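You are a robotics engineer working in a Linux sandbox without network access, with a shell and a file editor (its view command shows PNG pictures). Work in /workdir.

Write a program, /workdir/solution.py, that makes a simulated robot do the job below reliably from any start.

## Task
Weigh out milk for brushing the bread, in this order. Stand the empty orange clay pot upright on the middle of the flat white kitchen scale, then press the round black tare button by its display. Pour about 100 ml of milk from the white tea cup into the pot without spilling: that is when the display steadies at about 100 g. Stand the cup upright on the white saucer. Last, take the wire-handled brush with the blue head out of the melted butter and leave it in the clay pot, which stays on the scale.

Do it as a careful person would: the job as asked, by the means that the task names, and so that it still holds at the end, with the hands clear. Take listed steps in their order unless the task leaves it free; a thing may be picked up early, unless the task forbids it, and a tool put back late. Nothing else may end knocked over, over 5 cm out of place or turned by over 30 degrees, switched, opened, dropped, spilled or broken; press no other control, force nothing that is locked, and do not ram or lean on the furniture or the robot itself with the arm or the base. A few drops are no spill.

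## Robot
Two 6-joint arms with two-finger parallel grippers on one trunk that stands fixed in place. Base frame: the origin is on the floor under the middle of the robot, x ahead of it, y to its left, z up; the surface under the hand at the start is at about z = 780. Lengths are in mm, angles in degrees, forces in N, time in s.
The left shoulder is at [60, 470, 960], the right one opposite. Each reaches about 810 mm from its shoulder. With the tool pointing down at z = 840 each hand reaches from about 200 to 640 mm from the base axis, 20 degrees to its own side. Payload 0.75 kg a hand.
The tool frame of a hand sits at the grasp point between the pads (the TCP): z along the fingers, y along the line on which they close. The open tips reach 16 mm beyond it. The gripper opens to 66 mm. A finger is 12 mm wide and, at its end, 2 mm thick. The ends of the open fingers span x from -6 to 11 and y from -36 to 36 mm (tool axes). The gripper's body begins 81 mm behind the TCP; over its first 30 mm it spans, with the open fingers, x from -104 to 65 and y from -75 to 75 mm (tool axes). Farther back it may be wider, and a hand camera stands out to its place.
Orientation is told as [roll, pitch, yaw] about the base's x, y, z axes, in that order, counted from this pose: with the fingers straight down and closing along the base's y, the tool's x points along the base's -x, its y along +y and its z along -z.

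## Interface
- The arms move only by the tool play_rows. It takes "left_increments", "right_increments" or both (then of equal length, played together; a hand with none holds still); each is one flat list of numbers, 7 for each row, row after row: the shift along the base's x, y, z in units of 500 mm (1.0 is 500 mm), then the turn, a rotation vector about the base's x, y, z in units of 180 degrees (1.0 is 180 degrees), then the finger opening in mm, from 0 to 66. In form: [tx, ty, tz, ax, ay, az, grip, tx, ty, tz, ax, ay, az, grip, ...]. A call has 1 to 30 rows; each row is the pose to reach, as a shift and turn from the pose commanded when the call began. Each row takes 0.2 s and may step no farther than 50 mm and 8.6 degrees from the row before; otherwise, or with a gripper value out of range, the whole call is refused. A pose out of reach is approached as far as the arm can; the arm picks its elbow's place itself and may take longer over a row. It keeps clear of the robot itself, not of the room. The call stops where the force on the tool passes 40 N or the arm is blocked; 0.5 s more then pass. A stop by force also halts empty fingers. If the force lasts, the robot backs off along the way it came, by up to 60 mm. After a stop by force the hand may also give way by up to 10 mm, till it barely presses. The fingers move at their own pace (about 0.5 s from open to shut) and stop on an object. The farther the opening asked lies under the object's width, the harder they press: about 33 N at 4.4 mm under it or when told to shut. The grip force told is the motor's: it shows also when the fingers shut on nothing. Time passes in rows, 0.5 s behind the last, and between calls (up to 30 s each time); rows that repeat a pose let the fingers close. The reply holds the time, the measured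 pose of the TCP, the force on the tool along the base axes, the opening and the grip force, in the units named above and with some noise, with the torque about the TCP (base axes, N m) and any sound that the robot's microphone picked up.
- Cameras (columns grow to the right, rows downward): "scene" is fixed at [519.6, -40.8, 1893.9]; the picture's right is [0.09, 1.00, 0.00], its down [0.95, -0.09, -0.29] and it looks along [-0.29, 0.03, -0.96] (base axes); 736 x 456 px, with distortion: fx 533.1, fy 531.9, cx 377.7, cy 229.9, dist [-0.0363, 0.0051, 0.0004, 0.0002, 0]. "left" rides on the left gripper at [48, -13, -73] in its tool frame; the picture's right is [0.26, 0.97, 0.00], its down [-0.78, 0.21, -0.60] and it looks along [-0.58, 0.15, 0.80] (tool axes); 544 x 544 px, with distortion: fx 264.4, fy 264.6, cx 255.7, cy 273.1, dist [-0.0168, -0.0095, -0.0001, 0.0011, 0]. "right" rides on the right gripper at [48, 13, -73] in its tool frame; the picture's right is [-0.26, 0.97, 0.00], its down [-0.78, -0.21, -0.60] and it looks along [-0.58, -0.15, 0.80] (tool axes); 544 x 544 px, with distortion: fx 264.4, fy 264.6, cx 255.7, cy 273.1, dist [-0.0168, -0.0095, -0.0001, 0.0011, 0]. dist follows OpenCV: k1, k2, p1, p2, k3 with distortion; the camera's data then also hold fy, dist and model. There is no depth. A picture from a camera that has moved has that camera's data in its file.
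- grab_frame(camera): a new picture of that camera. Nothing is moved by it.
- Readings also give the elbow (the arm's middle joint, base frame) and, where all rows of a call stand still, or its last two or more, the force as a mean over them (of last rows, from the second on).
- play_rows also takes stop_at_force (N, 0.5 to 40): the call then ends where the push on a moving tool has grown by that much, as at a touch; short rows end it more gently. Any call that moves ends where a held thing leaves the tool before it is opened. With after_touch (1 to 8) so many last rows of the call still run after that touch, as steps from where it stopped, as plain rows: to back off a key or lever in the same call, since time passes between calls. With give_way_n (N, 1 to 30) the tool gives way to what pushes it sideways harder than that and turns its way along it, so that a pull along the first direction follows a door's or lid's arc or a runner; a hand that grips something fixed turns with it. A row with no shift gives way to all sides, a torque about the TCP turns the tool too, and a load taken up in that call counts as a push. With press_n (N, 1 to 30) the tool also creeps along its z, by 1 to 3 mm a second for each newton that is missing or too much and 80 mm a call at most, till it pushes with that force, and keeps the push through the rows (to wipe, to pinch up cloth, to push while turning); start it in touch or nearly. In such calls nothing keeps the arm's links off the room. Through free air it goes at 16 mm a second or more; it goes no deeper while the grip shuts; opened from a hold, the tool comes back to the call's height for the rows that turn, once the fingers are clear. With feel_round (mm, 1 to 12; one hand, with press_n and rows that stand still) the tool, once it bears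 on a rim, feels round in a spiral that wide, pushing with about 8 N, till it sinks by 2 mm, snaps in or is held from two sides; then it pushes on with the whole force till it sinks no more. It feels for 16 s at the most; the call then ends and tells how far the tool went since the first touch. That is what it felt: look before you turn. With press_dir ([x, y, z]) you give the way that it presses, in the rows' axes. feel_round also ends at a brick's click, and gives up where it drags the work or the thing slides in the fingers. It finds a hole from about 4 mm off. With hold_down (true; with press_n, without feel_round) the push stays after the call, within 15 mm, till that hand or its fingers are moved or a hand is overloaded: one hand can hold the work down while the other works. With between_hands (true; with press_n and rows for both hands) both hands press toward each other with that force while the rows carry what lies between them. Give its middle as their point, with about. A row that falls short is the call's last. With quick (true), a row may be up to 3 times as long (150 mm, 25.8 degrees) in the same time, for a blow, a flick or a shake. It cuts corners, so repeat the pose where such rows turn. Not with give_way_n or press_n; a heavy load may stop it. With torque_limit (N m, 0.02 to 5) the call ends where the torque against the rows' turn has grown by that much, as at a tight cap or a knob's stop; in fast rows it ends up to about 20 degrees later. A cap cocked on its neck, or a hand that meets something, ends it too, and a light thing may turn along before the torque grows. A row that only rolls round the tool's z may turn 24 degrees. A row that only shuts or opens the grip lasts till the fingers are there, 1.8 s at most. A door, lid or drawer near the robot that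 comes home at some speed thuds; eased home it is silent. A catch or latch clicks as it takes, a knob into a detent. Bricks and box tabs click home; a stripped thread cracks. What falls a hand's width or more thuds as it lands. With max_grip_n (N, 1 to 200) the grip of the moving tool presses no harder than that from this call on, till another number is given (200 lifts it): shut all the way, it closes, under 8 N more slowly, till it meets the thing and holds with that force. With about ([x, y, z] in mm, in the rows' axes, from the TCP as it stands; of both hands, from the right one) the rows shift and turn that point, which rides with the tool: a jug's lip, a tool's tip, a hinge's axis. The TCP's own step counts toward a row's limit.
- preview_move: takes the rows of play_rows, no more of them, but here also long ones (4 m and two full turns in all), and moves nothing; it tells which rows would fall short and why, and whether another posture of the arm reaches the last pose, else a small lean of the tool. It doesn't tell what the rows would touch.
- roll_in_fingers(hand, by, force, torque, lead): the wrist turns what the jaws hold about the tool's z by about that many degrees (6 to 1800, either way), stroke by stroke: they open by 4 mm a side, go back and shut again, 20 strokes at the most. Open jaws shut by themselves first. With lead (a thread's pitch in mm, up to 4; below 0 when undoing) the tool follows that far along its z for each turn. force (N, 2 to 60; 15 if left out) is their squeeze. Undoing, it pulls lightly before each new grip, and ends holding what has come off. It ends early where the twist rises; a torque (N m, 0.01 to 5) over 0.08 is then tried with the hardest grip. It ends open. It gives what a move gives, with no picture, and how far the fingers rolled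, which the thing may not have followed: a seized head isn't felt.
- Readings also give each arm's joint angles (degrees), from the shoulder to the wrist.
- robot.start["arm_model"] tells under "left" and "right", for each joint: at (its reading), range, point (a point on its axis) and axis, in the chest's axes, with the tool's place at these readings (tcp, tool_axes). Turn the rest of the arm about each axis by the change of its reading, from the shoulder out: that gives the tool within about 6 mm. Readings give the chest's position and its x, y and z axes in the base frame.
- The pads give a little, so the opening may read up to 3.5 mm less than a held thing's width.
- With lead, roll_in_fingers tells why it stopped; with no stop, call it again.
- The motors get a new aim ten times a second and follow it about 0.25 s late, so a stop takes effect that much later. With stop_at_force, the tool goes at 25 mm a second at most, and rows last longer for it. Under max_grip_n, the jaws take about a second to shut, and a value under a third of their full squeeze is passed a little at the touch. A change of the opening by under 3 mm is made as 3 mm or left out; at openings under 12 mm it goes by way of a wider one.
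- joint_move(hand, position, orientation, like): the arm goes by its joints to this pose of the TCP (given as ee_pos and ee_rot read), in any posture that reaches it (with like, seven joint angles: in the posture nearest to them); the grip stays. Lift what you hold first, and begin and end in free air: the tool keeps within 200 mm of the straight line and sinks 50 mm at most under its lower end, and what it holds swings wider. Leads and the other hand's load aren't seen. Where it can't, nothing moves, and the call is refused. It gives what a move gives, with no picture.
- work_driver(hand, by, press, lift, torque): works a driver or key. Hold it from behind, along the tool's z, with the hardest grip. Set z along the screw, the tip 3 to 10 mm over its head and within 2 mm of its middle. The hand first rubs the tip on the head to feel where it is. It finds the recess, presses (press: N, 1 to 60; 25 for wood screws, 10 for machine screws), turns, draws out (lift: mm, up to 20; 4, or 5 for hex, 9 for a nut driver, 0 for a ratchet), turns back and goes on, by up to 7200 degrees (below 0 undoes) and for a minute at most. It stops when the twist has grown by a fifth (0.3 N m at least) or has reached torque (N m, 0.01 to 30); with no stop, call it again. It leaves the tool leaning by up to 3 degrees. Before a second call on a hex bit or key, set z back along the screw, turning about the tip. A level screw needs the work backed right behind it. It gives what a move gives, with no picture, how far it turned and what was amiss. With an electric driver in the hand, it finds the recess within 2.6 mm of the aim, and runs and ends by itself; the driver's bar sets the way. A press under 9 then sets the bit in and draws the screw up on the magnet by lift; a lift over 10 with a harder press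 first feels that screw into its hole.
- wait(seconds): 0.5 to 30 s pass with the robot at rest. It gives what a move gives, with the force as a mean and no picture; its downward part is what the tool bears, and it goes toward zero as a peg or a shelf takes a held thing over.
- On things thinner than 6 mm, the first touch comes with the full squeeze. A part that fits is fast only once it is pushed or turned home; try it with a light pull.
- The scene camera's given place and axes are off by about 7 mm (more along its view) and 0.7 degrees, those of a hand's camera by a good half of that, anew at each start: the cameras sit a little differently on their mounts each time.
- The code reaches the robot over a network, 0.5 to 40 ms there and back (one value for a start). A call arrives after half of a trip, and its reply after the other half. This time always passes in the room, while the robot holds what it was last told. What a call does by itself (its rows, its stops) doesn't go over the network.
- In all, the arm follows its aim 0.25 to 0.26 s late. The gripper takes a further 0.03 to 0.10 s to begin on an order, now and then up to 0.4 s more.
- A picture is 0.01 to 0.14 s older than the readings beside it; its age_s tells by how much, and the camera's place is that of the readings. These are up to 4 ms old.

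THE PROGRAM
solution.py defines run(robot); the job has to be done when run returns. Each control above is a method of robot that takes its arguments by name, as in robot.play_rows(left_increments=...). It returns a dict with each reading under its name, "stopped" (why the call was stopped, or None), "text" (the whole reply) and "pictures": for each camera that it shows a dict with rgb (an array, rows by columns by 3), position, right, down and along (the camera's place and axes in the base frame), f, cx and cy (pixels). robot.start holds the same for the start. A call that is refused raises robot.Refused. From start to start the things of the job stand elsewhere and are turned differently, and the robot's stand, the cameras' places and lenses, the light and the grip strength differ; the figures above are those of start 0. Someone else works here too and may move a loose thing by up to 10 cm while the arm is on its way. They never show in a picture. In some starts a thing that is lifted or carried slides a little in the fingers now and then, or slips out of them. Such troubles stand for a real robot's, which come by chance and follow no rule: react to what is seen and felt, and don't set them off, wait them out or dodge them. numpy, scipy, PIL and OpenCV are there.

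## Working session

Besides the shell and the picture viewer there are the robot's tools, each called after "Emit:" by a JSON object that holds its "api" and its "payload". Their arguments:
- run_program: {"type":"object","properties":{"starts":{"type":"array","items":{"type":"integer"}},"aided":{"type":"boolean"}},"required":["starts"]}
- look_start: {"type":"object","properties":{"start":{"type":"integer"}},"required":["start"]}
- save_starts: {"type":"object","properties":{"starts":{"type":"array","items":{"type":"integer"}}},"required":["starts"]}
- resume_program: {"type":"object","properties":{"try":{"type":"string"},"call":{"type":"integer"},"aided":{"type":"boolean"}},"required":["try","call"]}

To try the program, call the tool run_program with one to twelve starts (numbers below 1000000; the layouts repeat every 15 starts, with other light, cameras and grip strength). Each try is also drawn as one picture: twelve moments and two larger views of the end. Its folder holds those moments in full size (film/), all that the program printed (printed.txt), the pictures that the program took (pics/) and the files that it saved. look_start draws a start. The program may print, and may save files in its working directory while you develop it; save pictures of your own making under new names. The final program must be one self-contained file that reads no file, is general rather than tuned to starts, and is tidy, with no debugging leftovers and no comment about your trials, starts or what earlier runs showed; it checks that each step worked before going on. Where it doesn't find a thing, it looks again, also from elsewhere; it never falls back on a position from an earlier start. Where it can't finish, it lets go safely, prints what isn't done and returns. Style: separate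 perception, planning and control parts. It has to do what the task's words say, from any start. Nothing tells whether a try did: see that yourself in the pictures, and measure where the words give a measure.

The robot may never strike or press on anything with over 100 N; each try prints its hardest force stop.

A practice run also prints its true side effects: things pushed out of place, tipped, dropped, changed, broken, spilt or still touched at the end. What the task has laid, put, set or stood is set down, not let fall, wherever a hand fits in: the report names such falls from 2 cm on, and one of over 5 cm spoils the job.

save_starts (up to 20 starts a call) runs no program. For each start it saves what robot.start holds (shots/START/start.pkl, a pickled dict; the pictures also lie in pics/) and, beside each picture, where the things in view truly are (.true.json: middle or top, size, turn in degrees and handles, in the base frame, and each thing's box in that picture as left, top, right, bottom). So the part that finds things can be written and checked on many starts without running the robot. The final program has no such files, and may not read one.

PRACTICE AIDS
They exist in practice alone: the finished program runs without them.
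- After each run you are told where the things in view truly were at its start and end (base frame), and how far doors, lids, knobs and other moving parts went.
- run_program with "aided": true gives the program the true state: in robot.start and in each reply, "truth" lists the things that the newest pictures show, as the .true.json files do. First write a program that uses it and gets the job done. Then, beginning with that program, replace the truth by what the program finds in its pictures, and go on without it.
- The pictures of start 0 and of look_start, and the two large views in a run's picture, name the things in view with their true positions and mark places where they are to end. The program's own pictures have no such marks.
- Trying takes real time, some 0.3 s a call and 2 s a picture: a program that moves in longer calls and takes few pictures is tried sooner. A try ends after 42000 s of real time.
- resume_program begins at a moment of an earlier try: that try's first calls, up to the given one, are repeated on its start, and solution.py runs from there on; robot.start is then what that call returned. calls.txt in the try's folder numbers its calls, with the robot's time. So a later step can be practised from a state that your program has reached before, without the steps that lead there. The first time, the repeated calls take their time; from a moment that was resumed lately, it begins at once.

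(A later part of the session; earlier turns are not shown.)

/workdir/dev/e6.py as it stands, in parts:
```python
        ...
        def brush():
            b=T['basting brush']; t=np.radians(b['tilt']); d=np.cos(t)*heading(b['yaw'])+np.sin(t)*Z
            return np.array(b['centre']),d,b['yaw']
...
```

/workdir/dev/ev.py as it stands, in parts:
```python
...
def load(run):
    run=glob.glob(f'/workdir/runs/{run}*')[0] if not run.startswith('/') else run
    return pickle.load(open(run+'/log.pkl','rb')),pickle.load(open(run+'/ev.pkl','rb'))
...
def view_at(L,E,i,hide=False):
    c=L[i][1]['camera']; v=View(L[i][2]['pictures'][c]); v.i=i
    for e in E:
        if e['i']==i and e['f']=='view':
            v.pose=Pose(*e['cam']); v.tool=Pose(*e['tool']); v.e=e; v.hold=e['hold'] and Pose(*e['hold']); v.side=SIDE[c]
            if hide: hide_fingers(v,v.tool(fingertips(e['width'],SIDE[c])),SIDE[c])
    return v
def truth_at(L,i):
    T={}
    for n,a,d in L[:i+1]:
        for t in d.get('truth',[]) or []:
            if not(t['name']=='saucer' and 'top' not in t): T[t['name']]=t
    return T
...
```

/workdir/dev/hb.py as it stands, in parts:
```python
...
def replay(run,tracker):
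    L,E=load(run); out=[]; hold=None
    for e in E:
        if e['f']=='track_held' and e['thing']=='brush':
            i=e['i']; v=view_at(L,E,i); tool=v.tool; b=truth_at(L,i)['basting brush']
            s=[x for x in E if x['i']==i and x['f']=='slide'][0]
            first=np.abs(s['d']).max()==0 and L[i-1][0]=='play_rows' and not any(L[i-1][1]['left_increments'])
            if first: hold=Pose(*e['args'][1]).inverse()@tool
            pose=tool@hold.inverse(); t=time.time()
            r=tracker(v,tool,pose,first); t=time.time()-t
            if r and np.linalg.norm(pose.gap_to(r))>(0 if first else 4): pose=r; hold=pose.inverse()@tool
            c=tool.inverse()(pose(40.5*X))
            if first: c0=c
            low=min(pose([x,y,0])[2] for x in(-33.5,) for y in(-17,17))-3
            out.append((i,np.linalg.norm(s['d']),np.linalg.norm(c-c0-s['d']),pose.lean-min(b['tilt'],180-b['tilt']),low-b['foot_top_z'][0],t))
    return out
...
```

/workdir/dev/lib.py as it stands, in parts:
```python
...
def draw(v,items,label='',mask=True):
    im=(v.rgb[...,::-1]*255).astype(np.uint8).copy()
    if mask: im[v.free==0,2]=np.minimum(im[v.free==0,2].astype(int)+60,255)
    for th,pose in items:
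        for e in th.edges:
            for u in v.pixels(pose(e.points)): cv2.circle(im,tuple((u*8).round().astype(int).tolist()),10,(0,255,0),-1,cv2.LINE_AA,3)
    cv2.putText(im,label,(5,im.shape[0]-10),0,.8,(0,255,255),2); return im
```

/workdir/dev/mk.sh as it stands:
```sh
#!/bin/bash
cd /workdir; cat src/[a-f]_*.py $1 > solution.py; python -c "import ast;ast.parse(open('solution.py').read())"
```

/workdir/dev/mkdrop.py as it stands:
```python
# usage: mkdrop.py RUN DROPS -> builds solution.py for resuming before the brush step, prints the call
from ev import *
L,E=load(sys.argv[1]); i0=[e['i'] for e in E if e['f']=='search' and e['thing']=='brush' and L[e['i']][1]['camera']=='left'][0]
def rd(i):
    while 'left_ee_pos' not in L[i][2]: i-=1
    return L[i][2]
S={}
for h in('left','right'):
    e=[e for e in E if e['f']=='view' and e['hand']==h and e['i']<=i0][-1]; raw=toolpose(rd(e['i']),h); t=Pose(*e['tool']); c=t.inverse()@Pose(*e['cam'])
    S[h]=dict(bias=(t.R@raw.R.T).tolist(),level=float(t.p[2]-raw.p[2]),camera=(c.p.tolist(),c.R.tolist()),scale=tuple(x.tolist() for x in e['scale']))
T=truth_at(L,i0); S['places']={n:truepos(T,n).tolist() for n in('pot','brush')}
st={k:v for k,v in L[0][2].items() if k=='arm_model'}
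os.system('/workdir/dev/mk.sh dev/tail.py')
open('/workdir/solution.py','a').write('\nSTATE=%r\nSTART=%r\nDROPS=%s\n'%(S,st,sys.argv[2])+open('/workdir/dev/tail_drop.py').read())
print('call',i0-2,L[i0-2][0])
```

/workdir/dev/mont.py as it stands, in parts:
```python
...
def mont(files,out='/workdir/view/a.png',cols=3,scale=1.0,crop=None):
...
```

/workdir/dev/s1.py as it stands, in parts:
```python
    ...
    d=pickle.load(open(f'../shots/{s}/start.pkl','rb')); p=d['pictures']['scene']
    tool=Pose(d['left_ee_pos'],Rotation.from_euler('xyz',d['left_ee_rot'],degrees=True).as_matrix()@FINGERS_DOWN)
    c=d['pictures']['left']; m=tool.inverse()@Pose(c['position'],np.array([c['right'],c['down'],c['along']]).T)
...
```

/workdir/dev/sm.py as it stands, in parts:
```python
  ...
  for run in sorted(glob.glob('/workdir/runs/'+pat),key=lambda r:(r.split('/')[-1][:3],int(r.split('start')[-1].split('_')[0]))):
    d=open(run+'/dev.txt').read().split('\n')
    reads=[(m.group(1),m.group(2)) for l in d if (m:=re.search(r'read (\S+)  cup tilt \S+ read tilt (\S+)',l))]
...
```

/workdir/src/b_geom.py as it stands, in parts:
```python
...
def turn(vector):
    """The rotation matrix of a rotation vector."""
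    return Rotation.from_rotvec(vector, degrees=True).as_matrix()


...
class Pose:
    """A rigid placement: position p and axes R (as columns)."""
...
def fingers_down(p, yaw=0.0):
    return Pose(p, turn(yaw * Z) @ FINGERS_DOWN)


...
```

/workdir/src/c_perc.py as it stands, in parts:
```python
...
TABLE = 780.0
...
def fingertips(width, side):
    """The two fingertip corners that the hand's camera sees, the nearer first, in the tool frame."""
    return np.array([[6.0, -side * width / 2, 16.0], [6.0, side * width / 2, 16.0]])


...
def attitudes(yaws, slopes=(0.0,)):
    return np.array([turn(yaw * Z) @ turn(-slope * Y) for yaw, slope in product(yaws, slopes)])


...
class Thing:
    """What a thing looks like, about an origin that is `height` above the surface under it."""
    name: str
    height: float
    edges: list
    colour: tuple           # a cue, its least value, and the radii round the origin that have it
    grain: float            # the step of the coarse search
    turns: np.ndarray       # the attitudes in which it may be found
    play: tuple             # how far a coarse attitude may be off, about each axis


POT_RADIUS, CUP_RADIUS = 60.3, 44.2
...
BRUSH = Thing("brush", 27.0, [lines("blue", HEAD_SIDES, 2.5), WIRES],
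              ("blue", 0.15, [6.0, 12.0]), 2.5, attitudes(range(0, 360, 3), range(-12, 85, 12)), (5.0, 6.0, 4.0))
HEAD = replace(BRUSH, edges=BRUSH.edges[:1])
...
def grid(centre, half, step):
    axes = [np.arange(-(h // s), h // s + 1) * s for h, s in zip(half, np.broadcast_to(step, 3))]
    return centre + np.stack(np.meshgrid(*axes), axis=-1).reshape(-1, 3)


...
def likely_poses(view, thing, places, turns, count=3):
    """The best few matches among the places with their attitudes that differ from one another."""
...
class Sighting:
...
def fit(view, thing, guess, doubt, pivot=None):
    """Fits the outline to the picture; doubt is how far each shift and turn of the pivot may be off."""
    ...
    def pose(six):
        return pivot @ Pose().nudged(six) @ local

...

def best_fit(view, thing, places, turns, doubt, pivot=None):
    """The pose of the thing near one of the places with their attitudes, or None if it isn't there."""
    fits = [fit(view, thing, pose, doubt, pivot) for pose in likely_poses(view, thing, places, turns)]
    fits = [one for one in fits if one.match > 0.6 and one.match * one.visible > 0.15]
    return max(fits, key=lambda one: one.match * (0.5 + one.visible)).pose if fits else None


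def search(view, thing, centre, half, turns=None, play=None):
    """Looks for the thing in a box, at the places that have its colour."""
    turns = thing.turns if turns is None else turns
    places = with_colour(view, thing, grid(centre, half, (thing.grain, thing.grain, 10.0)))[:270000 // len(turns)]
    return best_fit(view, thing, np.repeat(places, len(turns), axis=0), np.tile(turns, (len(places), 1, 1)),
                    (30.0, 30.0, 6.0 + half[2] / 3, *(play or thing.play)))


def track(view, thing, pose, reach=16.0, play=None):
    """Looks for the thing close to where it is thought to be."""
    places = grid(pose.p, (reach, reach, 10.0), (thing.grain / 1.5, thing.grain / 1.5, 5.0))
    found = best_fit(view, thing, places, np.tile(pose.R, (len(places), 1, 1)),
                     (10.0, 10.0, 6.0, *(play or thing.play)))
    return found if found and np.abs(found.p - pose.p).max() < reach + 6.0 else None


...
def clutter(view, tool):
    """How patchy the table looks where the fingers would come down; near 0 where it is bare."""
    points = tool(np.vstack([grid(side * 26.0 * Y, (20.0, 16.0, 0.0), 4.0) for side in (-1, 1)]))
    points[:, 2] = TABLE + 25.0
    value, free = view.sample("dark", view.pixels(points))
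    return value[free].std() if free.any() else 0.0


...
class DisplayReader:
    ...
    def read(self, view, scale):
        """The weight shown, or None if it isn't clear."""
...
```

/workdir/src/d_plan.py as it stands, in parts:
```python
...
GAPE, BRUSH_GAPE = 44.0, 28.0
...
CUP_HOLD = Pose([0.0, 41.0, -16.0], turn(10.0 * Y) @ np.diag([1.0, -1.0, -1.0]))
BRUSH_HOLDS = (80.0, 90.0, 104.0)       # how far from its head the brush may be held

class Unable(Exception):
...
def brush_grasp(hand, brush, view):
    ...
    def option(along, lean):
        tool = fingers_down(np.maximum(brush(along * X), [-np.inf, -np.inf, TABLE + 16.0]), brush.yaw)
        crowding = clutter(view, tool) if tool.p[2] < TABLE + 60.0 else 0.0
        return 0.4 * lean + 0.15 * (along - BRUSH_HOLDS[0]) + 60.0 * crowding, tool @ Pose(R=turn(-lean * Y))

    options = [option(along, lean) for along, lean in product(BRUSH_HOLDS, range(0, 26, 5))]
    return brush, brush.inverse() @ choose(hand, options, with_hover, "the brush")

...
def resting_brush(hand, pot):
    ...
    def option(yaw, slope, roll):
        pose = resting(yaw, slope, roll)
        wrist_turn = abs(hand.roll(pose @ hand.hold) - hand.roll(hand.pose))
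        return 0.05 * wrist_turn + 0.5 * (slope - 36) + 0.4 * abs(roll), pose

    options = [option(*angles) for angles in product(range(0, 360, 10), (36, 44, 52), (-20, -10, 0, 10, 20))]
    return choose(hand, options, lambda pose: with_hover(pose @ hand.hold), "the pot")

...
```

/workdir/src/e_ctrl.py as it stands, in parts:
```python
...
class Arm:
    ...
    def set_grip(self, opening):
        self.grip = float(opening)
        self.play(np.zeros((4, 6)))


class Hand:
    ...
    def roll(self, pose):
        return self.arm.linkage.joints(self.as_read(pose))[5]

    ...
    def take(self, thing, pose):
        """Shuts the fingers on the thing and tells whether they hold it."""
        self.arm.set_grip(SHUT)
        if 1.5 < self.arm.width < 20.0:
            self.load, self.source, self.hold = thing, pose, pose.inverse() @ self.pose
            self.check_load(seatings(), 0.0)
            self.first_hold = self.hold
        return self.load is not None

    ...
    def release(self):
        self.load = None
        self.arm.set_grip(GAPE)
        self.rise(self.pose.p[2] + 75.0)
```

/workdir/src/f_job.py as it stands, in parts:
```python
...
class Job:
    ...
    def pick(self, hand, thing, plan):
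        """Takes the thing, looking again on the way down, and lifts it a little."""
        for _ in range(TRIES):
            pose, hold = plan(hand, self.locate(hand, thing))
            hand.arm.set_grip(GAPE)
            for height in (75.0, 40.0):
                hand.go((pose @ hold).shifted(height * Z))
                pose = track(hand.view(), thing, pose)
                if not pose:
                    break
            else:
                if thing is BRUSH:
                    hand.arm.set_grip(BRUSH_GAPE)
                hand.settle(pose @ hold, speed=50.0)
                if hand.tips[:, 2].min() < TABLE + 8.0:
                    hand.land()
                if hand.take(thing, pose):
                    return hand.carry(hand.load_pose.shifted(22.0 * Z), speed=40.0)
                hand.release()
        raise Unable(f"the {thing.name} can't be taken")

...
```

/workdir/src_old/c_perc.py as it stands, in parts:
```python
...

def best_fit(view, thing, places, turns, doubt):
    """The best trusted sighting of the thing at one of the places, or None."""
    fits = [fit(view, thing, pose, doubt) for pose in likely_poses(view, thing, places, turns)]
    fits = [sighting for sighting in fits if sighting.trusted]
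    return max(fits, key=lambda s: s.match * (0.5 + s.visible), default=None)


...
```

View /workdir/view/a.png

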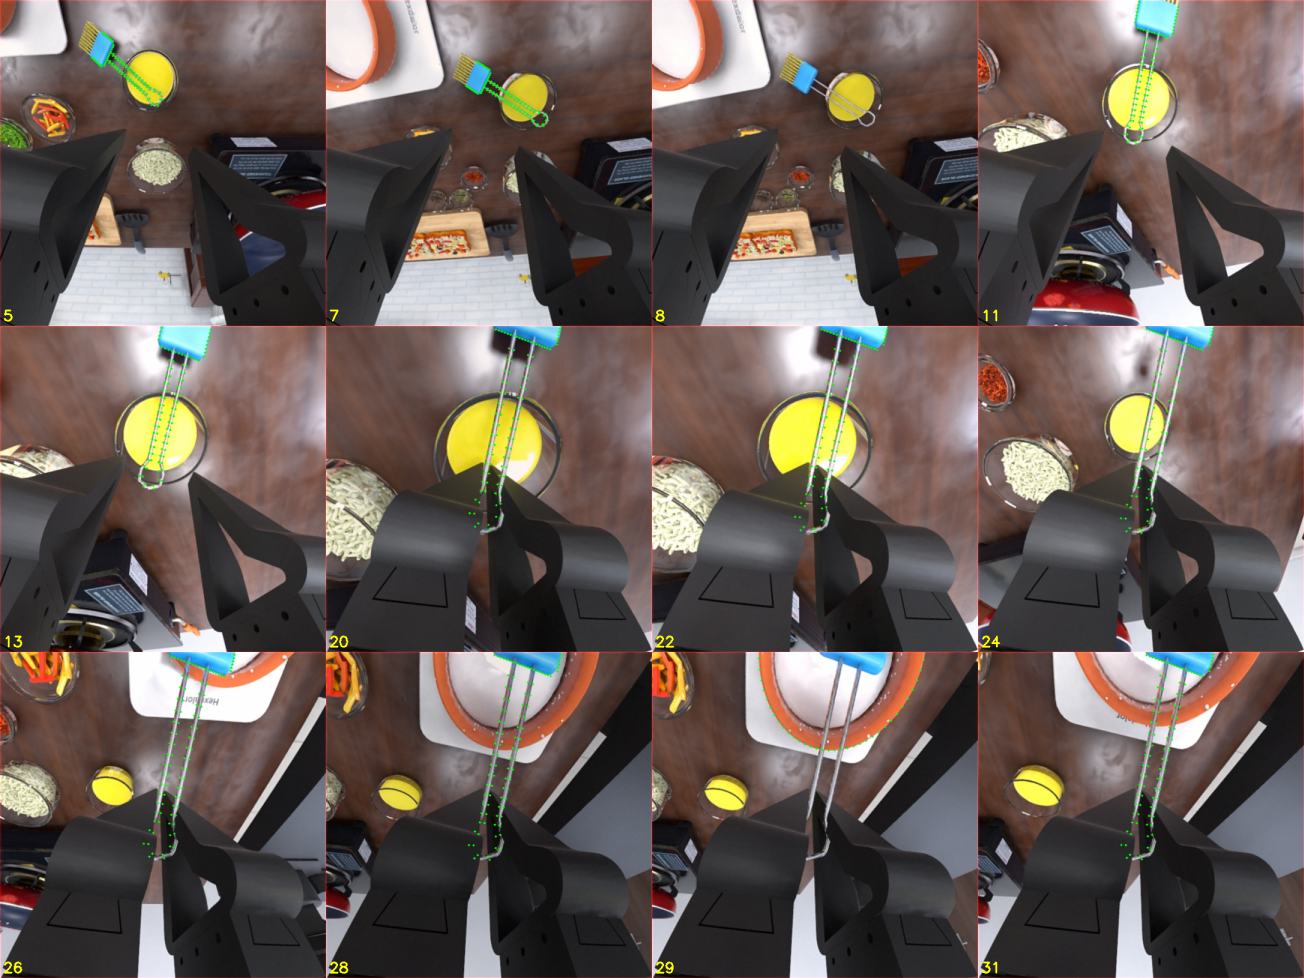

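```bash
cd /workdir/dev && cat > tb.py <<'E'
from ev import *
def track2(view,thing,pose,nods,reach=16.0):
    places=grid(pose.p,(reach,reach,10.0),(thing.grain/1.5,thing.grain/1.5,5.0))
    turns=np.array([pose.R@turn(n*Y) for n in nods])
    return best_fit(view,thing,np.repeat(places,len(turns),axis=0),np.tile(turns,(len(places),1,1)),(10,10,6,*thing.play))
res=[]
for run in sorted(glob.glob('/workdir/runs/02[3-8]*')+glob.glob('/workdir/runs/021_start10[0-5]')):
    L,E=load(run); ev=[e for e in E if e['f']=='track' and e['thing']=='brush']
    for a,b in zip(ev[::2],ev[1::2]):
        if not(a['res'] and b['res']): continue
        t=truth_at(L,b['i'])['basting brush']; tl=min(t['tilt'],180-t['tilt']); row=[tl,Pose(*a['args'][0]).lean-tl,Pose(*b['res']).lean-tl]
        for nods in([-8,-4,0,4,8],[-9,-6,-3,0,3,6,9]):
            p=Pose(*a['args'][0])
            for e in(a,b): p=p and track2(view_at(L,E,e['i'],True),BRUSH,p,nods)
            row.append(p.lean-tl if p else np.nan)
        res.append(row); print(run[14:],b['i'],np.array(row))
res=np.array(res); print(res.mean(0),res.std(0))
E
time python tb.py
```

```text
021_start100 145 [ 36.0  -2.8  -1.5  -1.5   0.1]
021_start101 144 [ 36.0  -3.3  -0.5  -0.3   0.6]
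021_start102 145 [ 36.0  -4.9   3.3   2.9   3.5]
021_start103 142 [ 36.0   1.7  -1.2  -0.6  -0.0]
021_start104 131 [ 36.0  -0.3  -0.4   0.8  -1.1]
021_start105 145 [ 36.0   1.8  -1.3  -1.5  -0.5]
023_start107 10 [ 36.0   1.0  -1.3  -1.0  -1.2]
023_start107 35 [ 37.0   1.2  -5.7  -5.7  -2.9]
023_start107 58 [ 29.0  -3.2  -4.1  -3.4  -3.5]
023_start107 88 [ 21.0  -0.9   1.8   1.8   1.8]
024_start107 10 [ 36.0   0.5  -2.8  -1.2  -1.5]
024_start107 33 [ 33.0  -7.5  -3.7  -3.7  -3.8]
024_start107 63 [ 10.0   0.7  -0.8  -0.8  -1.5]
024_start107 87 [ 11.0   0.3   0.8   0.8   1.0]
025_start107 10 [ 36.0   1.3  -1.1  -1.1  -1.1]
025_start107 33 [ 35.0  -1.2  -4.1  -3.9  -3.7]
025_start107 57 [ 33.0  -2.9  -2.0  -0.8  -0.9]
025_start107 80 [ 33.0  -0.5  -4.7  -4.0  -4.0]
026_start107 10 [ 36.0  -0.2  -3.0  -2.1  -2.2]
026_start107 33 [ 35.0  -4.6  -5.2  -4.8  -4.8]
026_start107 61 [  0.0   1.4   1.6   2.7   2.0]
026_start107 77 [  0.0   1.0   2.3   1.1   1.1]
026_start107 104 [  0.0   1.3   1.6   0.7   3.2]
027_start107 10 [ 36.0   1.8  -3.4  -3.4  -3.6]
027_start107 39 [ 11.0  -1.4  -1.8   0.2  -1.1]
028_start107 13 [ 31.0  -3.7  -7.9  -1.5  -1.5]
[ 27.5  -0.9  -1.7  -1.2  -1.0] [ 12.8   2.4   2.7   2.2   2.2]
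real	0m32.338s
user	0m30.361s
sys	0m1.795s
```

```bash
cd /workdir && python - <<'E'
def sub(p,a,b):
    s=open(p).read(); assert s.count(a)==1,(p,a,s.count(a)); open(p,'w').write(s.replace(a,b))
p='src/c_perc.py'
sub(p,'''    play: tuple             # how far a coarse attitude may be off, about each axis
''','''    play: tuple             # how far a coarse attitude may be off, about each axis
    nods: tuple = (0.0,)    # the changes of slope that a second look tries
''')
sub(p,'''              ("blue", 0.15, [6.0, 12.0]), 2.5, attitudes(range(0, 360, 3), range(-12, 85, 12)), (5.0, 6.0, 4.0))''',
'''              ("blue", 0.15, [6.0, 12.0]), 2.5, attitudes(range(0, 360, 3), range(-12, 85, 12)), (5.0, 6.0, 4.0),
              tuple(range(-9, 10, 3)))''')
sub(p,'''    """The pose of the thing near one of the places with their attitudes, or None if it isn't there."""
    fits = [fit(view, thing, pose, doubt, pivot) for pose in likely_poses(view, thing, places, turns)]
''','''    """The pose of the thing near one of the places, in about one of the attitudes; or None if it isn't there."""
    likely = likely_poses(view, thing, np.repeat(places, len(turns), axis=0), np.tile(turns, (len(places), 1, 1)))
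    fits = [fit(view, thing, pose, doubt) for pose in likely]
''')
sub(p,'def best_fit(view, thing, places, turns, doubt, pivot=None):','def best_fit(view, thing, places, turns, doubt):')
sub(p,'''    return best_fit(view, thing, np.repeat(places, len(turns), axis=0), np.tile(turns, (len(places), 1, 1)),
                    (30.0, 30.0, 6.0 + half[2] / 3, *(play or thing.play)))
''','''    return best_fit(view, thing, places, turns, (30.0, 30.0, 6.0 + half[2] / 3, *(play or thing.play)))
''')
sub(p,'def track(view, thing, pose, reach=16.0, play=None):','def track(view, thing, pose, reach=16.0):')
sub(p,'''    found = best_fit(view, thing, places, np.tile(pose.R, (len(places), 1, 1)),
                     (10.0, 10.0, 6.0, *(play or thing.play)))
''','''    found = best_fit(view, thing, places, pose.R @ attitudes([0.0], thing.nods), (10.0, 10.0, 6.0, *thing.play))
''')
E
grep -n "track(" src/*.py; cd dev && python mkdrop.py 021_start103 3
```

```text
src/c_perc.py:296:def track(view, thing, pose, reach=16.0):
src/f_job.py:112:            scale = track(view, PANEL, hand.scale, 24.0) or track(view, PANEL, hand.scale, 120.0)
src/f_job.py:122:            pot = track(view, POT, pot_place(scale), leeway)
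src/f_job.py:141:                pose = track(hand.view(), thing, pose)
src/f_job.py:215:        self.panel = track(view, PANEL, self.left.scale, 40.0)
src/f_job.py:216:        return bool(self.panel and track(view, POT, pot_place(self.panel), 24.0))
src/f_job.py:283:        scale = track(hand.view(), PANEL, hand.scale, 24.0)
src/f_job.py:353:        pot = track(hand.view(), POT, pot)
call 133 play_rows
```

Emit:
{"api": "resume_program", "payload": {"try": "021_start103", "call": 133, "aided": true}}

```text
start 103: the program ran to its end; ended at 443 s after 132 calls; force stops 2, the hardest at 40 N; side effects: none; picture: runs/029_start103/film.png
truly, at the start (base frame, mm): clay pot middle [302.0, 316.0, 812.0], turned -29.0 degrees; kitchen scale pan top [360.0, 68.0, 798.0], turned 0.0 degrees; kitchen scale tare button middle [415.0, -36.0, 799.0], slid to -0.0 (shut 0.0, open 2.0); tea cup middle [338.0, -147.0, 823.0], turned -89.0 degrees; saucer top [294.0, -381.0, 784.0], turned 44.0 degrees; basting brush middle [510.0, 300.0, 831.0], turned 44.0 degrees; kitchen scale middle [360.0, 50.0, 789.0], turned 0.0 degrees; bell pepper strip middle [504.0, 108.0, 811.0], turned 83.0 degrees; bell pepper strip middle [513.0, 86.0, 805.0], turned -47.0 degrees; melted butter bowl middle [480.0, 270.0, 802.0], turned -90.0 degrees; bell pepper strip middle [511.0, 113.0, 803.0], turned -111.0 degrees; bell pepper strip middle [518.0, 107.0, 805.0], turned 66.0 degrees; bell pepper strip middle [521.0, 96.0, 800.0], turned 109.0 degrees; bell pepper strip middle [512.0, 125.0, 808.0], turned 56.0 degrees; parsley sprig middle [548.0, 10.0, 794.0], turned -103.0 degrees; parsley sprig middle [555.0, -7.0, 796.0], turned -53.0 degrees
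truly, at the end (base frame, mm): clay pot middle [365.0, 67.0, 830.0], turned -23.0 degrees; kitchen scale pan top [360.0, 68.0, 798.0], turned 0.0 degrees; kitchen scale tare button middle [415.0, -36.0, 799.0], slid to -0.0 (shut 0.0, open 2.0); tea cup middle [309.0, -385.0, 827.0], turned -8.0 degrees; saucer top [294.0, -381.0, 784.0], turned 44.0 degrees; basting brush middle [395.0, 44.0, 851.0], turned -42.0 degrees; saucer middle [294.0, -381.0, 788.0], turned 44.0 degrees; melted butter bowl middle [460.0, 254.0, 802.0], turned -75.0 degrees
truly, parts that move: kitchen scale tare button slides from 0 (shut) to 2 (open) mm: -0 at the start, -0 to 1.7 on the way, -0 at the end
drop [442.0, 214.0, 784.0] 18.0 0
Trying again: the brush slipped out of the fingers.
drop [447.0, 187.0, 784.0] -10.0 0
Trying again: the brush slipped out of the fingers.
drop [458.0, 187.0, 784.0] -10.0 0
Trying again: the brush slipped out of the fingers.
```

Emit:
{"api": "resume_program", "payload": {"try": "021_start103", "call": 133, "aided": true}}

```text
start 103: the program ran to its end; ended at 441 s after 129 calls; force stops 2, the hardest at 52 N; side effects: pepper strip was pushed out of place; pepper strip was pushed out of place; pepper strip was pushed out of place; pepper strip was pushed out of place; pepper strip was pushed out of place; pepper strip was pushed out of place; picture: runs/030_start103/film.png
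truly, at the start (base frame, mm): clay pot middle [302.0, 316.0, 812.0], turned -29.0 degrees; kitchen scale pan top [360.0, 68.0, 798.0], turned 0.0 degrees; kitchen scale tare button middle [415.0, -36.0, 799.0], slid to -0.0 (shut 0.0, open 2.0); tea cup middle [338.0, -147.0, 823.0], turned -89.0 degrees; saucer top [294.0, -381.0, 784.0], turned 44.0 degrees; basting brush middle [510.0, 300.0, 831.0], turned 44.0 degrees; kitchen scale middle [360.0, 50.0, 789.0], turned 0.0 degrees; bell pepper strip middle [504.0, 108.0, 811.0], turned 83.0 degrees; bell pepper strip middle [513.0, 86.0, 805.0], turned -47.0 degrees; melted butter bowl middle [480.0, 270.0, 802.0], turned -90.0 degrees; bell pepper strip middle [511.0, 113.0, 803.0], turned -111.0 degrees; bell pepper strip middle [518.0, 107.0, 805.0], turned 66.0 degrees; bell pepper strip middle [521.0, 96.0, 800.0], turned 109.0 degrees; bell pepper strip middle [512.0, 125.0, 808.0], turned 56.0 degrees; parsley sprig middle [548.0, 10.0, 794.0], turned -103.0 degrees; parsley sprig middle [555.0, -7.0, 796.0], turned -53.0 degrees
truly, at the end (base frame, mm): clay pot middle [365.0, 67.0, 830.0], turned -23.0 degrees; kitchen scale pan top [360.0, 68.0, 798.0], turned 0.0 degrees; kitchen scale tare button middle [415.0, -36.0, 799.0], slid to -0.0 (shut 0.0, open 2.0); tea cup middle [309.0, -385.0, 827.0], turned -8.0 degrees; saucer top [294.0, -381.0, 784.0], turned 44.0 degrees; basting brush middle [401.0, 63.0, 850.0], turned -13.0 degrees; saucer middle [294.0, -381.0, 788.0], turned 44.0 degrees; melted butter bowl middle [477.0, 276.0, 802.0], turned -92.0 degrees
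truly, parts that move: kitchen scale tare button slides from 0 (shut) to 2 (open) mm: -0 at the start, -0 to -0 on the way, -0 at the end
drop [461.0, 214.0, 784.0] 22.0 0
Trying again: the brush slipped out of the fingers.
drop [469.0, 163.0, 805.0] -30.0 17
Trying again: the brush slipped out of the fingers.
drop [490.0, 171.0, 784.0] -20.0 180
Trying again: the brush slipped out of the fingers.
```

Emit:
{"api": "resume_program", "payload": {"try": "021_start103", "call": 133, "aided": true}}

```text
start 103: the program ran to its end; ended at 333 s after 67 calls; force stops 0; side effects: basting brush was dropped, not set down; picture: runs/031_start103/film.png
truly, at the start (base frame, mm): clay pot middle [302.0, 316.0, 812.0], turned -29.0 degrees; kitchen scale pan top [360.0, 68.0, 798.0], turned 0.0 degrees; kitchen scale tare button middle [415.0, -36.0, 799.0], slid to -0.0 (shut 0.0, open 2.0); tea cup middle [338.0, -147.0, 823.0], turned -89.0 degrees; saucer top [294.0, -381.0, 784.0], turned 44.0 degrees; basting brush middle [510.0, 300.0, 831.0], turned 44.0 degrees; kitchen scale middle [360.0, 50.0, 789.0], turned 0.0 degrees; bell pepper strip middle [504.0, 108.0, 811.0], turned 83.0 degrees; bell pepper strip middle [513.0, 86.0, 805.0], turned -47.0 degrees; melted butter bowl middle [480.0, 270.0, 802.0], turned -90.0 degrees; bell pepper strip middle [511.0, 113.0, 803.0], turned -111.0 degrees; bell pepper strip middle [518.0, 107.0, 805.0], turned 66.0 degrees; bell pepper strip middle [521.0, 96.0, 800.0], turned 109.0 degrees; bell pepper strip middle [512.0, 125.0, 808.0], turned 56.0 degrees; parsley sprig middle [548.0, 10.0, 794.0], turned -103.0 degrees; parsley sprig middle [555.0, -7.0, 796.0], turned -53.0 degrees
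truly, at the end (base frame, mm): clay pot middle [365.0, 67.0, 830.0], turned -23.0 degrees; kitchen scale pan top [360.0, 68.0, 798.0], turned 0.0 degrees; kitchen scale tare button middle [415.0, -36.0, 799.0], slid to -0.0 (shut 0.0, open 2.0); tea cup middle [309.0, -385.0, 827.0], turned -8.0 degrees; saucer top [294.0, -381.0, 784.0], turned 44.0 degrees; basting brush middle [528.0, 247.0, 797.0], turned 47.0 degrees; saucer middle [294.0, -381.0, 788.0], turned 44.0 degrees; melted butter bowl middle [480.0, 270.0, 802.0], turned -90.0 degrees
truly, parts that move: kitchen scale tare button slides from 0 (shut) to 2 (open) mm: -0 at the start, -0 to -0 on the way, -0 at the end
drop [512.0, 268.0, 826.0] 41.0 5
Trying again: the brush slipped out of the fingers.
drop [528.0, 247.0, 797.0] 47.0 90
Trying again: the brush slipped out of the fingers.
UNABLE the brush isn't found
```

Emit:
{"api": "resume_program", "payload": {"try": "021_start103", "call": 133, "aided": true}}

```text
start 103: the program ran to its end; ended at 428 s after 124 calls; force stops 0; side effects: none; picture: runs/032_start103/film.png
truly, at the start (base frame, mm): clay pot middle [302.0, 316.0, 812.0], turned -29.0 degrees; kitchen scale pan top [360.0, 68.0, 798.0], turned 0.0 degrees; kitchen scale tare button middle [415.0, -36.0, 799.0], slid to -0.0 (shut 0.0, open 2.0); tea cup middle [338.0, -147.0, 823.0], turned -89.0 degrees; saucer top [294.0, -381.0, 784.0], turned 44.0 degrees; basting brush middle [510.0, 300.0, 831.0], turned 44.0 degrees; kitchen scale middle [360.0, 50.0, 789.0], turned 0.0 degrees; bell pepper strip middle [504.0, 108.0, 811.0], turned 83.0 degrees; bell pepper strip middle [513.0, 86.0, 805.0], turned -47.0 degrees; melted butter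 bowl middle [480.0, 270.0, 802.0], turned -90.0 degrees; bell pepper strip middle [511.0, 113.0, 803.0], turned -111.0 degrees; bell pepper strip middle [518.0, 107.0, 805.0], turned 66.0 degrees; bell pepper strip middle [521.0, 96.0, 800.0], turned 109.0 degrees; bell pepper strip middle [512.0, 125.0, 808.0], turned 56.0 degrees; parsley sprig middle [548.0, 10.0, 794.0], turned -103.0 degrees; parsley sprig middle [555.0, -7.0, 796.0], turned -53.0 degrees
truly, at the end (base frame, mm): clay pot middle [365.0, 67.0, 830.0], turned -23.0 degrees; kitchen scale pan top [360.0, 68.0, 798.0], turned 0.0 degrees; kitchen scale tare button middle [415.0, -36.0, 799.0], slid to -0.0 (shut 0.0, open 2.0); tea cup middle [309.0, -385.0, 827.0], turned -8.0 degrees; saucer top [294.0, -381.0, 784.0], turned 44.0 degrees; basting brush middle [400.0, 49.0, 851.0], turned -32.0 degrees; saucer middle [294.0, -381.0, 788.0], turned 44.0 degrees; melted butter bowl middle [477.0, 271.0, 802.0], turned -91.0 degrees
truly, parts that move: kitchen scale tare button slides from 0 (shut) to 2 (open) mm: -0 at the start, -0 to -0 on the way, -0 at the end
drop [502.0, 301.0, 827.0] 52.0 33
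Trying again: the brush slipped out of the fingers.
drop [517.0, 231.0, 784.0] 30.0 0
Trying again: the brush slipped out of the fingers.
drop [517.0, 225.0, 784.0] 24.0 0
Trying again: the brush slipped out of the fingers.
```

Emit:
{"api": "resume_program", "payload": {"try": "021_start103", "call": 133, "aided": true}}

```text
start 103: the program ran to its end; ended at 416 s after 118 calls; force stops 0; side effects: none; picture: runs/033_start103/film.png
truly, at the start (base frame, mm): clay pot middle [302.0, 316.0, 812.0], turned -29.0 degrees; kitchen scale pan top [360.0, 68.0, 798.0], turned 0.0 degrees; kitchen scale tare button middle [415.0, -36.0, 799.0], slid to -0.0 (shut 0.0, open 2.0); tea cup middle [338.0, -147.0, 823.0], turned -89.0 degrees; saucer top [294.0, -381.0, 784.0], turned 44.0 degrees; basting brush middle [510.0, 300.0, 831.0], turned 44.0 degrees; kitchen scale middle [360.0, 50.0, 789.0], turned 0.0 degrees; bell pepper strip middle [504.0, 108.0, 811.0], turned 83.0 degrees; bell pepper strip middle [513.0, 86.0, 805.0], turned -47.0 degrees; melted butter bowl middle [480.0, 270.0, 802.0], turned -90.0 degrees; bell pepper strip middle [511.0, 113.0, 803.0], turned -111.0 degrees; bell pepper strip middle [518.0, 107.0, 805.0], turned 66.0 degrees; bell pepper strip middle [521.0, 96.0, 800.0], turned 109.0 degrees; bell pepper strip middle [512.0, 125.0, 808.0], turned 56.0 degrees; parsley sprig middle [548.0, 10.0, 794.0], turned -103.0 degrees; parsley sprig middle [555.0, -7.0, 796.0], turned -53.0 degrees
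truly, at the end (base frame, mm): clay pot middle [365.0, 67.0, 830.0], turned -23.0 degrees; kitchen scale pan top [360.0, 68.0, 798.0], turned 0.0 degrees; kitchen scale tare button middle [415.0, -36.0, 799.0], slid to -0.0 (shut 0.0, open 2.0); tea cup middle [309.0, -385.0, 827.0], turned -8.0 degrees; saucer top [294.0, -381.0, 784.0], turned 44.0 degrees; basting brush middle [401.0, 56.0, 851.0], turned -21.0 degrees; saucer middle [294.0, -381.0, 788.0], turned 44.0 degrees; melted butter bowl middle [480.0, 270.0, 802.0], turned -90.0 degrees
truly, parts that move: kitchen scale tare button slides from 0 (shut) to 2 (open) mm: -0 at the start, -0 to -0 on the way, -0 at the end
drop [508.0, 300.0, 829.0] 45.0 34
Trying again: the brush slipped out of the fingers.
drop [503.0, 275.0, 826.0] 43.0 3
Trying again: the brush slipped out of the fingers.
drop [501.0, 268.0, 826.0] 41.0 3
Trying again: the brush slipped out of the fingers.
```

```bash
cd /workdir/dev && cat > bowls.py <<'E'
from ev import *
for run in sys.argv[1:]:
    L,E=load(run); last={}; print(run)
    dev=open(glob.glob(f'/workdir/runs/{run}*')[0]+'/dev.txt').read().split('\n')
    for i,(n,a,d) in enumerate(L):
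        T=truth_at(L,i); msg=[l[:70] for l in dev if l.startswith(f'#{i} ') and('FAULT' in l or 'choose the brush' in l or 'TEXT stop' in l)]
        for k,v in T.items():
            if 'bowl' in k or 'pot' in k:
                if k in last and np.abs(np.subtract(v['centre'],last[k])).max()>2: msg.append('%s %s tilt %s'%(k,v['centre'],v.get('tilt'))); last[k]=v['centre']
                last.setdefault(k,v['centre'])
        if msg: print(' ',i,d.get('left_ee_pos',''),d.get('left_ee_rot',''),d.get('left_grip_width',''),*msg)
E
python bowls.py 029 030 031
```

```text
029
  6    #6 t222 choose the brush margin 22 cost 0.0
  27    #27 t259 FAULT [442.0, 214.0, 784.0] 18.0 0
  38    #38 t282 choose the brush margin 21 cost 16.3
  46 [486.9, 227.3, 801.4] [-3.6, 3.3, 18.8] 29.1 melted butter bowl [479.0, 267.0, 802.0] tilt 0
  48 [486.9, 227.3, 801.6] [-3.5, 3.1, 18.8] 28.3 #48 t302 TEXT stopped in row 5 (left hand): the force on the tool pass
  51 [487.5, 227.9, 801.4] [-3.2, 3.2, 18.4] 14.6 melted butter bowl [474.0, 263.0, 802.0] tilt 0
  53 [481.3, 231.1, 804.4] [-1.7, 4.7, 18.8] 14.6 melted butter bowl [467.0, 267.0, 803.0] tilt 3
  55 [484.1, 229.8, 896.2] [-1.7, 4.5, 18.7] 21.7 melted butter bowl [460.0, 254.0, 802.0] tilt 0
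  57    #57 t320 FAULT [447.0, 187.0, 784.0] -10.0 0
  66    #66 t334 choose the brush margin 14 cost 3.5
  75 [502.8, 177.1, 797.6] [-4.1, 2.6, -9.3] 28.1 #75 t352 TEXT stopped in row 5 (left hand): the force on the tool pass
  85    #85 t367 FAULT [458.0, 187.0, 784.0] -10.0 0
  94    #94 t381 choose the brush margin 14 cost 1.2
030
  6    #6 t222 choose the brush margin 22 cost 0.0
  24    #24 t255 FAULT [461.0, 214.0, 784.0] 22.0 0
  35    #35 t278 choose the brush margin 19 cost 16.3
  44 [502.5, 228.5, 799.8] [-0.5, 2.1, 22.2] 29.1 melted butter bowl [482.0, 267.0, 803.0] tilt 3
  49 [495.6, 237.5, 802.1] [2.6, 4.3, 22.1] 14.6 melted butter bowl [479.0, 272.0, 804.0] tilt 2
  51 [498.3, 236.3, 888.4] [2.9, 4.7, 21.9] 14.6 melted butter bowl [482.0, 271.0, 891.0] tilt 2
  53 [500.8, 235.8, 928.4] [2.8, 4.4, 22.3] 17.7 melted butter bowl [477.0, 276.0, 802.0] tilt 0
  55    #55 t317 FAULT [469.0, 163.0, 805.0] -30.0 17
  64    #64 t331 choose the brush margin 11 cost 8.5
  81    #81 t361 FAULT [490.0, 171.0, 784.0] -20.0 180
  90    #90 t376 choose the brush margin 13 cost 12.2
  99 [535.9, 158.3, 799.8] [-6.2, -13.8, -17.8] 28.3 #99 t394 TEXT stopped in row 4 (left hand): the force on the tool pass
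  101 [536.8, 157.9, 799.6] [-5.9, -14.2, -18.0] 28.3 #101 t397 TEXT stopped in row 5 (left hand): the force on the tool pas
  105    bell pepper bowl [550.0, 86.0, 799.0] tilt 0
031
  6    #6 t222 choose the brush margin 23 cost 0.0
  22    #22 t252 FAULT [512.0, 268.0, 826.0] 41.0 5
  31    #31 t267 choose the brush margin 18 cost 5.2
  48    #48 t297 FAULT [528.0, 247.0, 797.0] 47.0 90
```

```bash
cd /workdir/dev && python - <<'E'
from ev import *
ims=[]
for run,idx in(('029',(38,43,52)),('030',(35,40,48)),('030',(90,95,104)),('031',(56,58,60))):
    L,E=load(run); vi=[e['i'] for e in E if e['f']=='view']
    for i in idx:
        i=min(vi,key=lambda j:abs(j-i)); v=view_at(L,E,i)
        ims.append(draw(v,[],run+':'+str(i)))
mont(ims,cols=6,scale=.55)
E
grep -n "^#9[0-9] \|^#10[0-9] " ../runs/030_start103/dev.txt | cut -c1-160;  grep -n "^#4[4-9] \|^#5[0-3] " ../runs/029_start103/dev.txt | cut -c1-160
```

```text
56:#90 t376 choose the brush margin 13 cost 12.2
57:#91 t383 set_grip left 44.0 -> 44.5
58:#93 t385 track brush err [-70.2 25.3 -4.3] lean 3.4/180  0.4s
59:#95 t387 track brush err [-67.6 25.9 -10.6] lean 5.5/180  0.4s
60:#96 t389 set_grip left 28.0 -> 28.3
61:#99 t394 TEXT stopped in row 4 (left hand): the force on the tool passed its limit at 52 N (the readings are from after the stop); the commanded pose is now 
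62:#101 t397 TEXT stopped in row 5 (left hand): the force on the tool passed its limit at 40 N (the readings are from after the stop); the commanded pose is now
63:#103 t401 land z 800.8 F [-2.9, 2.6, 10.2] true None
64:#104 t403 set_grip left 0.0 -> 10.1
65:#105 t403 slide brush true [0.0 0.0 0.0] seen [-1.5 2.8 13.3 -1.1 -5.0 0.1] w 10.1 err [-68.6 23.9 -10.6] lean 5.5/180 z 784
66:#107 t405 slide brush true [-0.7 0.5 -0.0] seen [-1.5 2.8 13.3 -1.1 -5.0 0.1] w 10.1 err [-64.6 24.2 -20.8] lean 8.5/178 z 788
67:#107 t405 choose the pot margin 14 cost 2.6
68:#109 t409 slide brush true [-1.0 0.5 0.0] seen [-7.2 2.1 -8.5 -1.4 6.4 -0.2] w 10.1 err [-65.0 23.7 -20.8] lean 8.5/178 z 878
26:#44 t295 set_grip left 28.0 -> 27.7
27:#48 t302 TEXT stopped in row 5 (left hand): the force on the tool passed its limit at 40 N (the readings are from after the stop); the commanded pose is now 
28:#50 t306 land z 802.8 F [-13.8, 6.7, 7.8] true None
29:#51 t313 set_grip left 0.0 -> 14.6
30:#52 t313 slide brush true [0.0 0.0 0.0] seen [-2.2 -2.6 2.5 -0.1 -1.1 0.7] w 14.6 err [4.6 2.0 1.7] lean 5.0/1 z 784
```

View /workdir/view/a.png

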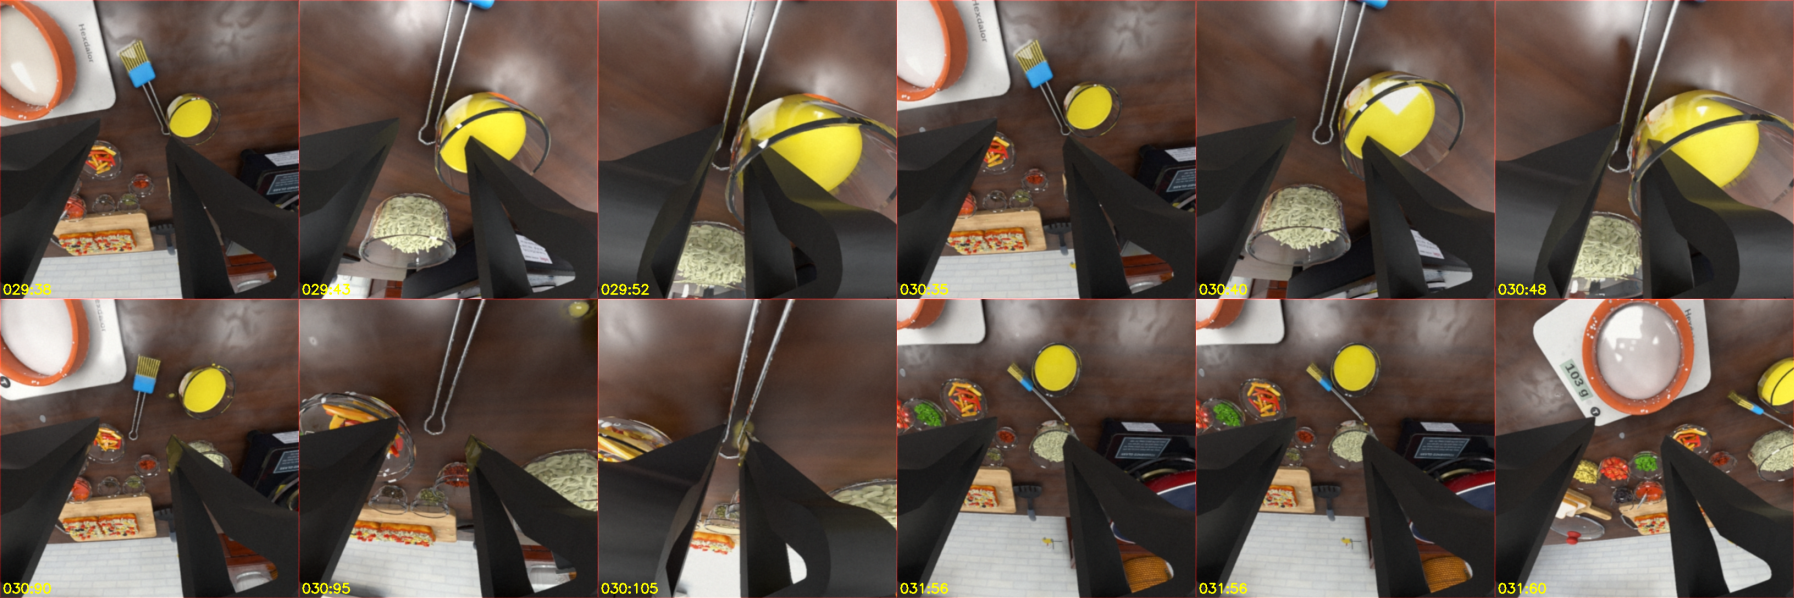

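```bash
cd /workdir && python - <<'E'
def sub(p,a,b):
    s=open(p).read(); assert s.count(a)==1,(p,a,s.count(a)); open(p,'w').write(s.replace(a,b))
p='src/d_plan.py'
sub(p,'''BRUSH_HOLDS = (80.0, 90.0, 104.0)       # how far from its head the brush may be held''','''BRUSH_HOLDS = (80.0, 90.0, 62.0, 45.0, 30.0)        # how far from its head the brush is held, the best first''')
sub(p,'''        tool = fingers_down(np.maximum(brush(along * X), [-np.inf, -np.inf, TABLE + 16.0]), brush.yaw)
        crowding = clutter(view, tool) if tool.p[2] < TABLE + 60.0 else 0.0
        return 0.4 * lean + 0.15 * (along - BRUSH_HOLDS[0]) + 60.0 * crowding, tool @ Pose(R=turn(-lean * Y))

    options = [option(along, lean) for along, lean in product(BRUSH_HOLDS, range(0, 26, 5))]
''','''        tool = fingers_down(brush(along * X), brush.yaw)
        tool.p[2] = max(tool.p[2], TABLE + 25.0)
        crowding = clutter(view, tool) if tool.p[2] < TABLE + 60.0 else 0.0
        return 0.4 * lean + 0.1 * abs(along - BRUSH_HOLDS[0]) + 80.0 * crowding, tool @ Pose(R=turn(-lean * Y))

    options = [option(along, lean) for along, lean in product(BRUSH_HOLDS, range(0, 26, 5))]
''')
sub(p,'''        wrist_turn = abs(hand.roll(pose @ hand.hold) - hand.roll(hand.pose))
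        return 0.05 * wrist_turn + 0.5 * (slope - 36) + 0.4 * abs(roll), pose
''','''        wrist_turn = abs(hand.roll(pose @ hand.hold) - hand.roll(hand.pose))
        tips = (pose @ hand.hold)(fingertips(BRUSH_GAPE, hand.side)) - pot.p
        off_wall = np.hypot(np.hypot(tips[:, 0], tips[:, 1]) - POT_RADIUS + 3.0, np.maximum(tips[:, 2], 0.0)).min()
        return 0.05 * wrist_turn + 0.5 * (slope - 36) + 0.4 * abs(roll) + 3.0 * max(11.0 - off_wall, 0.0), pose
''')
sub('src/c_perc.py','(20.0, 16.0, 0.0), 4.0)','(24.0, 16.0, 0.0), 4.0)')
p='src/e_ctrl.py'
sub(p,'if 1.5 < self.arm.width < 20.0:','if 1.5 < self.arm.width < 12.5:')
sub(p,'''        self.load = None
        self.arm.set_grip(GAPE)
''','''        opening, self.load = BRUSH_GAPE if self.load is BRUSH else GAPE, None
        self.arm.set_grip(opening)
''')
sub('src/f_job.py','.min() < TABLE + 8.0:','.min() < TABLE + 14.0:')
E
grep -n "set_grip\|release" src/*.py
```

```text
src/e_ctrl.py:104:    def set_grip(self, opening):
src/e_ctrl.py:204:        self.arm.set_grip(SHUT)
src/e_ctrl.py:226:    def release(self):
src/e_ctrl.py:228:        self.arm.set_grip(opening)
src/f_job.py:62:        hand.arm.set_grip(GAPE)
src/f_job.py:138:            hand.arm.set_grip(GAPE)
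src/f_job.py:146:                    hand.arm.set_grip(BRUSH_GAPE)
src/f_job.py:152:                hand.release()
src/f_job.py:178:        hand.release()
src/f_job.py:287:        hand.arm.set_grip(SHUT)
src/f_job.py:292:        hand.arm.set_grip(GAPE)
src/f_job.py:385:                    hand.release()
```

```bash
cd /workdir/dev && python mkdrop.py 021_start103 2 && head -3 ../runs/029_start103/calls.txt && grep -n " 25[5-9]\.\| 26[0-2]\." ../runs/029_start103/calls.txt; grep " 36[0-3]\." ../runs/030_start103/calls.txt
```

```text
call 133 play_rows
1 4.7 s play_rows
2 8.1 s play_rows
3 8.1 s grab_frame
158:158 257.3 s play_rows
159:159 258.8 s play_rows
160:160 258.8 s grab_frame
161:161 260.6 s play_rows
162:162 262.7 s play_rows
213 360.9 s play_rows
214 360.9 s grab_frame
215 362.5 s play_rows
```

Emit:
{"api": "resume_program", "payload": {"try": "029_start103", "call": 162, "aided": true}}

```text
start 103: the program ran to its end; ended at 431 s after 82 calls; force stops 0; side effects: basting brush was dropped, not set down; picture: runs/034_start103/film.png
truly, at the start (base frame, mm): clay pot middle [302.0, 316.0, 812.0], turned -29.0 degrees; kitchen scale pan top [360.0, 68.0, 798.0], turned 0.0 degrees; kitchen scale tare button middle [415.0, -36.0, 799.0], slid to -0.0 (shut 0.0, open 2.0); tea cup middle [338.0, -147.0, 823.0], turned -89.0 degrees; saucer top [294.0, -381.0, 784.0], turned 44.0 degrees; basting brush middle [510.0, 300.0, 831.0], turned 44.0 degrees; kitchen scale middle [360.0, 50.0, 789.0], turned 0.0 degrees; bell pepper strip middle [504.0, 108.0, 811.0], turned 83.0 degrees; bell pepper strip middle [513.0, 86.0, 805.0], turned -47.0 degrees; melted butter bowl middle [480.0, 270.0, 802.0], turned -90.0 degrees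; bell pepper strip middle [511.0, 113.0, 803.0], turned -111.0 degrees; bell pepper strip middle [518.0, 107.0, 805.0], turned 66.0 degrees; bell pepper strip middle [521.0, 96.0, 800.0], turned 109.0 degrees; bell pepper strip middle [512.0, 125.0, 808.0], turned 56.0 degrees; parsley sprig middle [548.0, 10.0, 794.0], turned -103.0 degrees; parsley sprig middle [555.0, -7.0, 796.0], turned -53.0 degrees
truly, at the end (base frame, mm): clay pot middle [365.0, 67.0, 830.0], turned -22.0 degrees; kitchen scale pan top [360.0, 68.0, 798.0], turned 0.0 degrees; kitchen scale tare button middle [415.0, -36.0, 799.0], slid to -0.0 (shut 0.0, open 2.0); tea cup middle [309.0, -385.0, 827.0], turned -8.0 degrees; saucer top [294.0, -381.0, 784.0], turned 44.0 degrees; basting brush middle [370.0, 132.0, 802.0], turned -14.0 degrees; saucer middle [294.0, -381.0, 788.0], turned 44.0 degrees; melted butter bowl middle [480.0, 272.0, 802.0], turned -88.0 degrees
truly, parts that move: kitchen scale tare button slides from 0 (shut) to 2 (open) mm: -0 at the start, -0 to -0 on the way, -0 at the end
drop [383.0, 198.0, 784.0] 0.0 0
Trying again: the brush slipped out of the fingers.
drop [370.0, 132.0, 802.0] -14.0 0
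Trying again: the brush slipped out of the fingers.
UNABLE the brush isn't found
```

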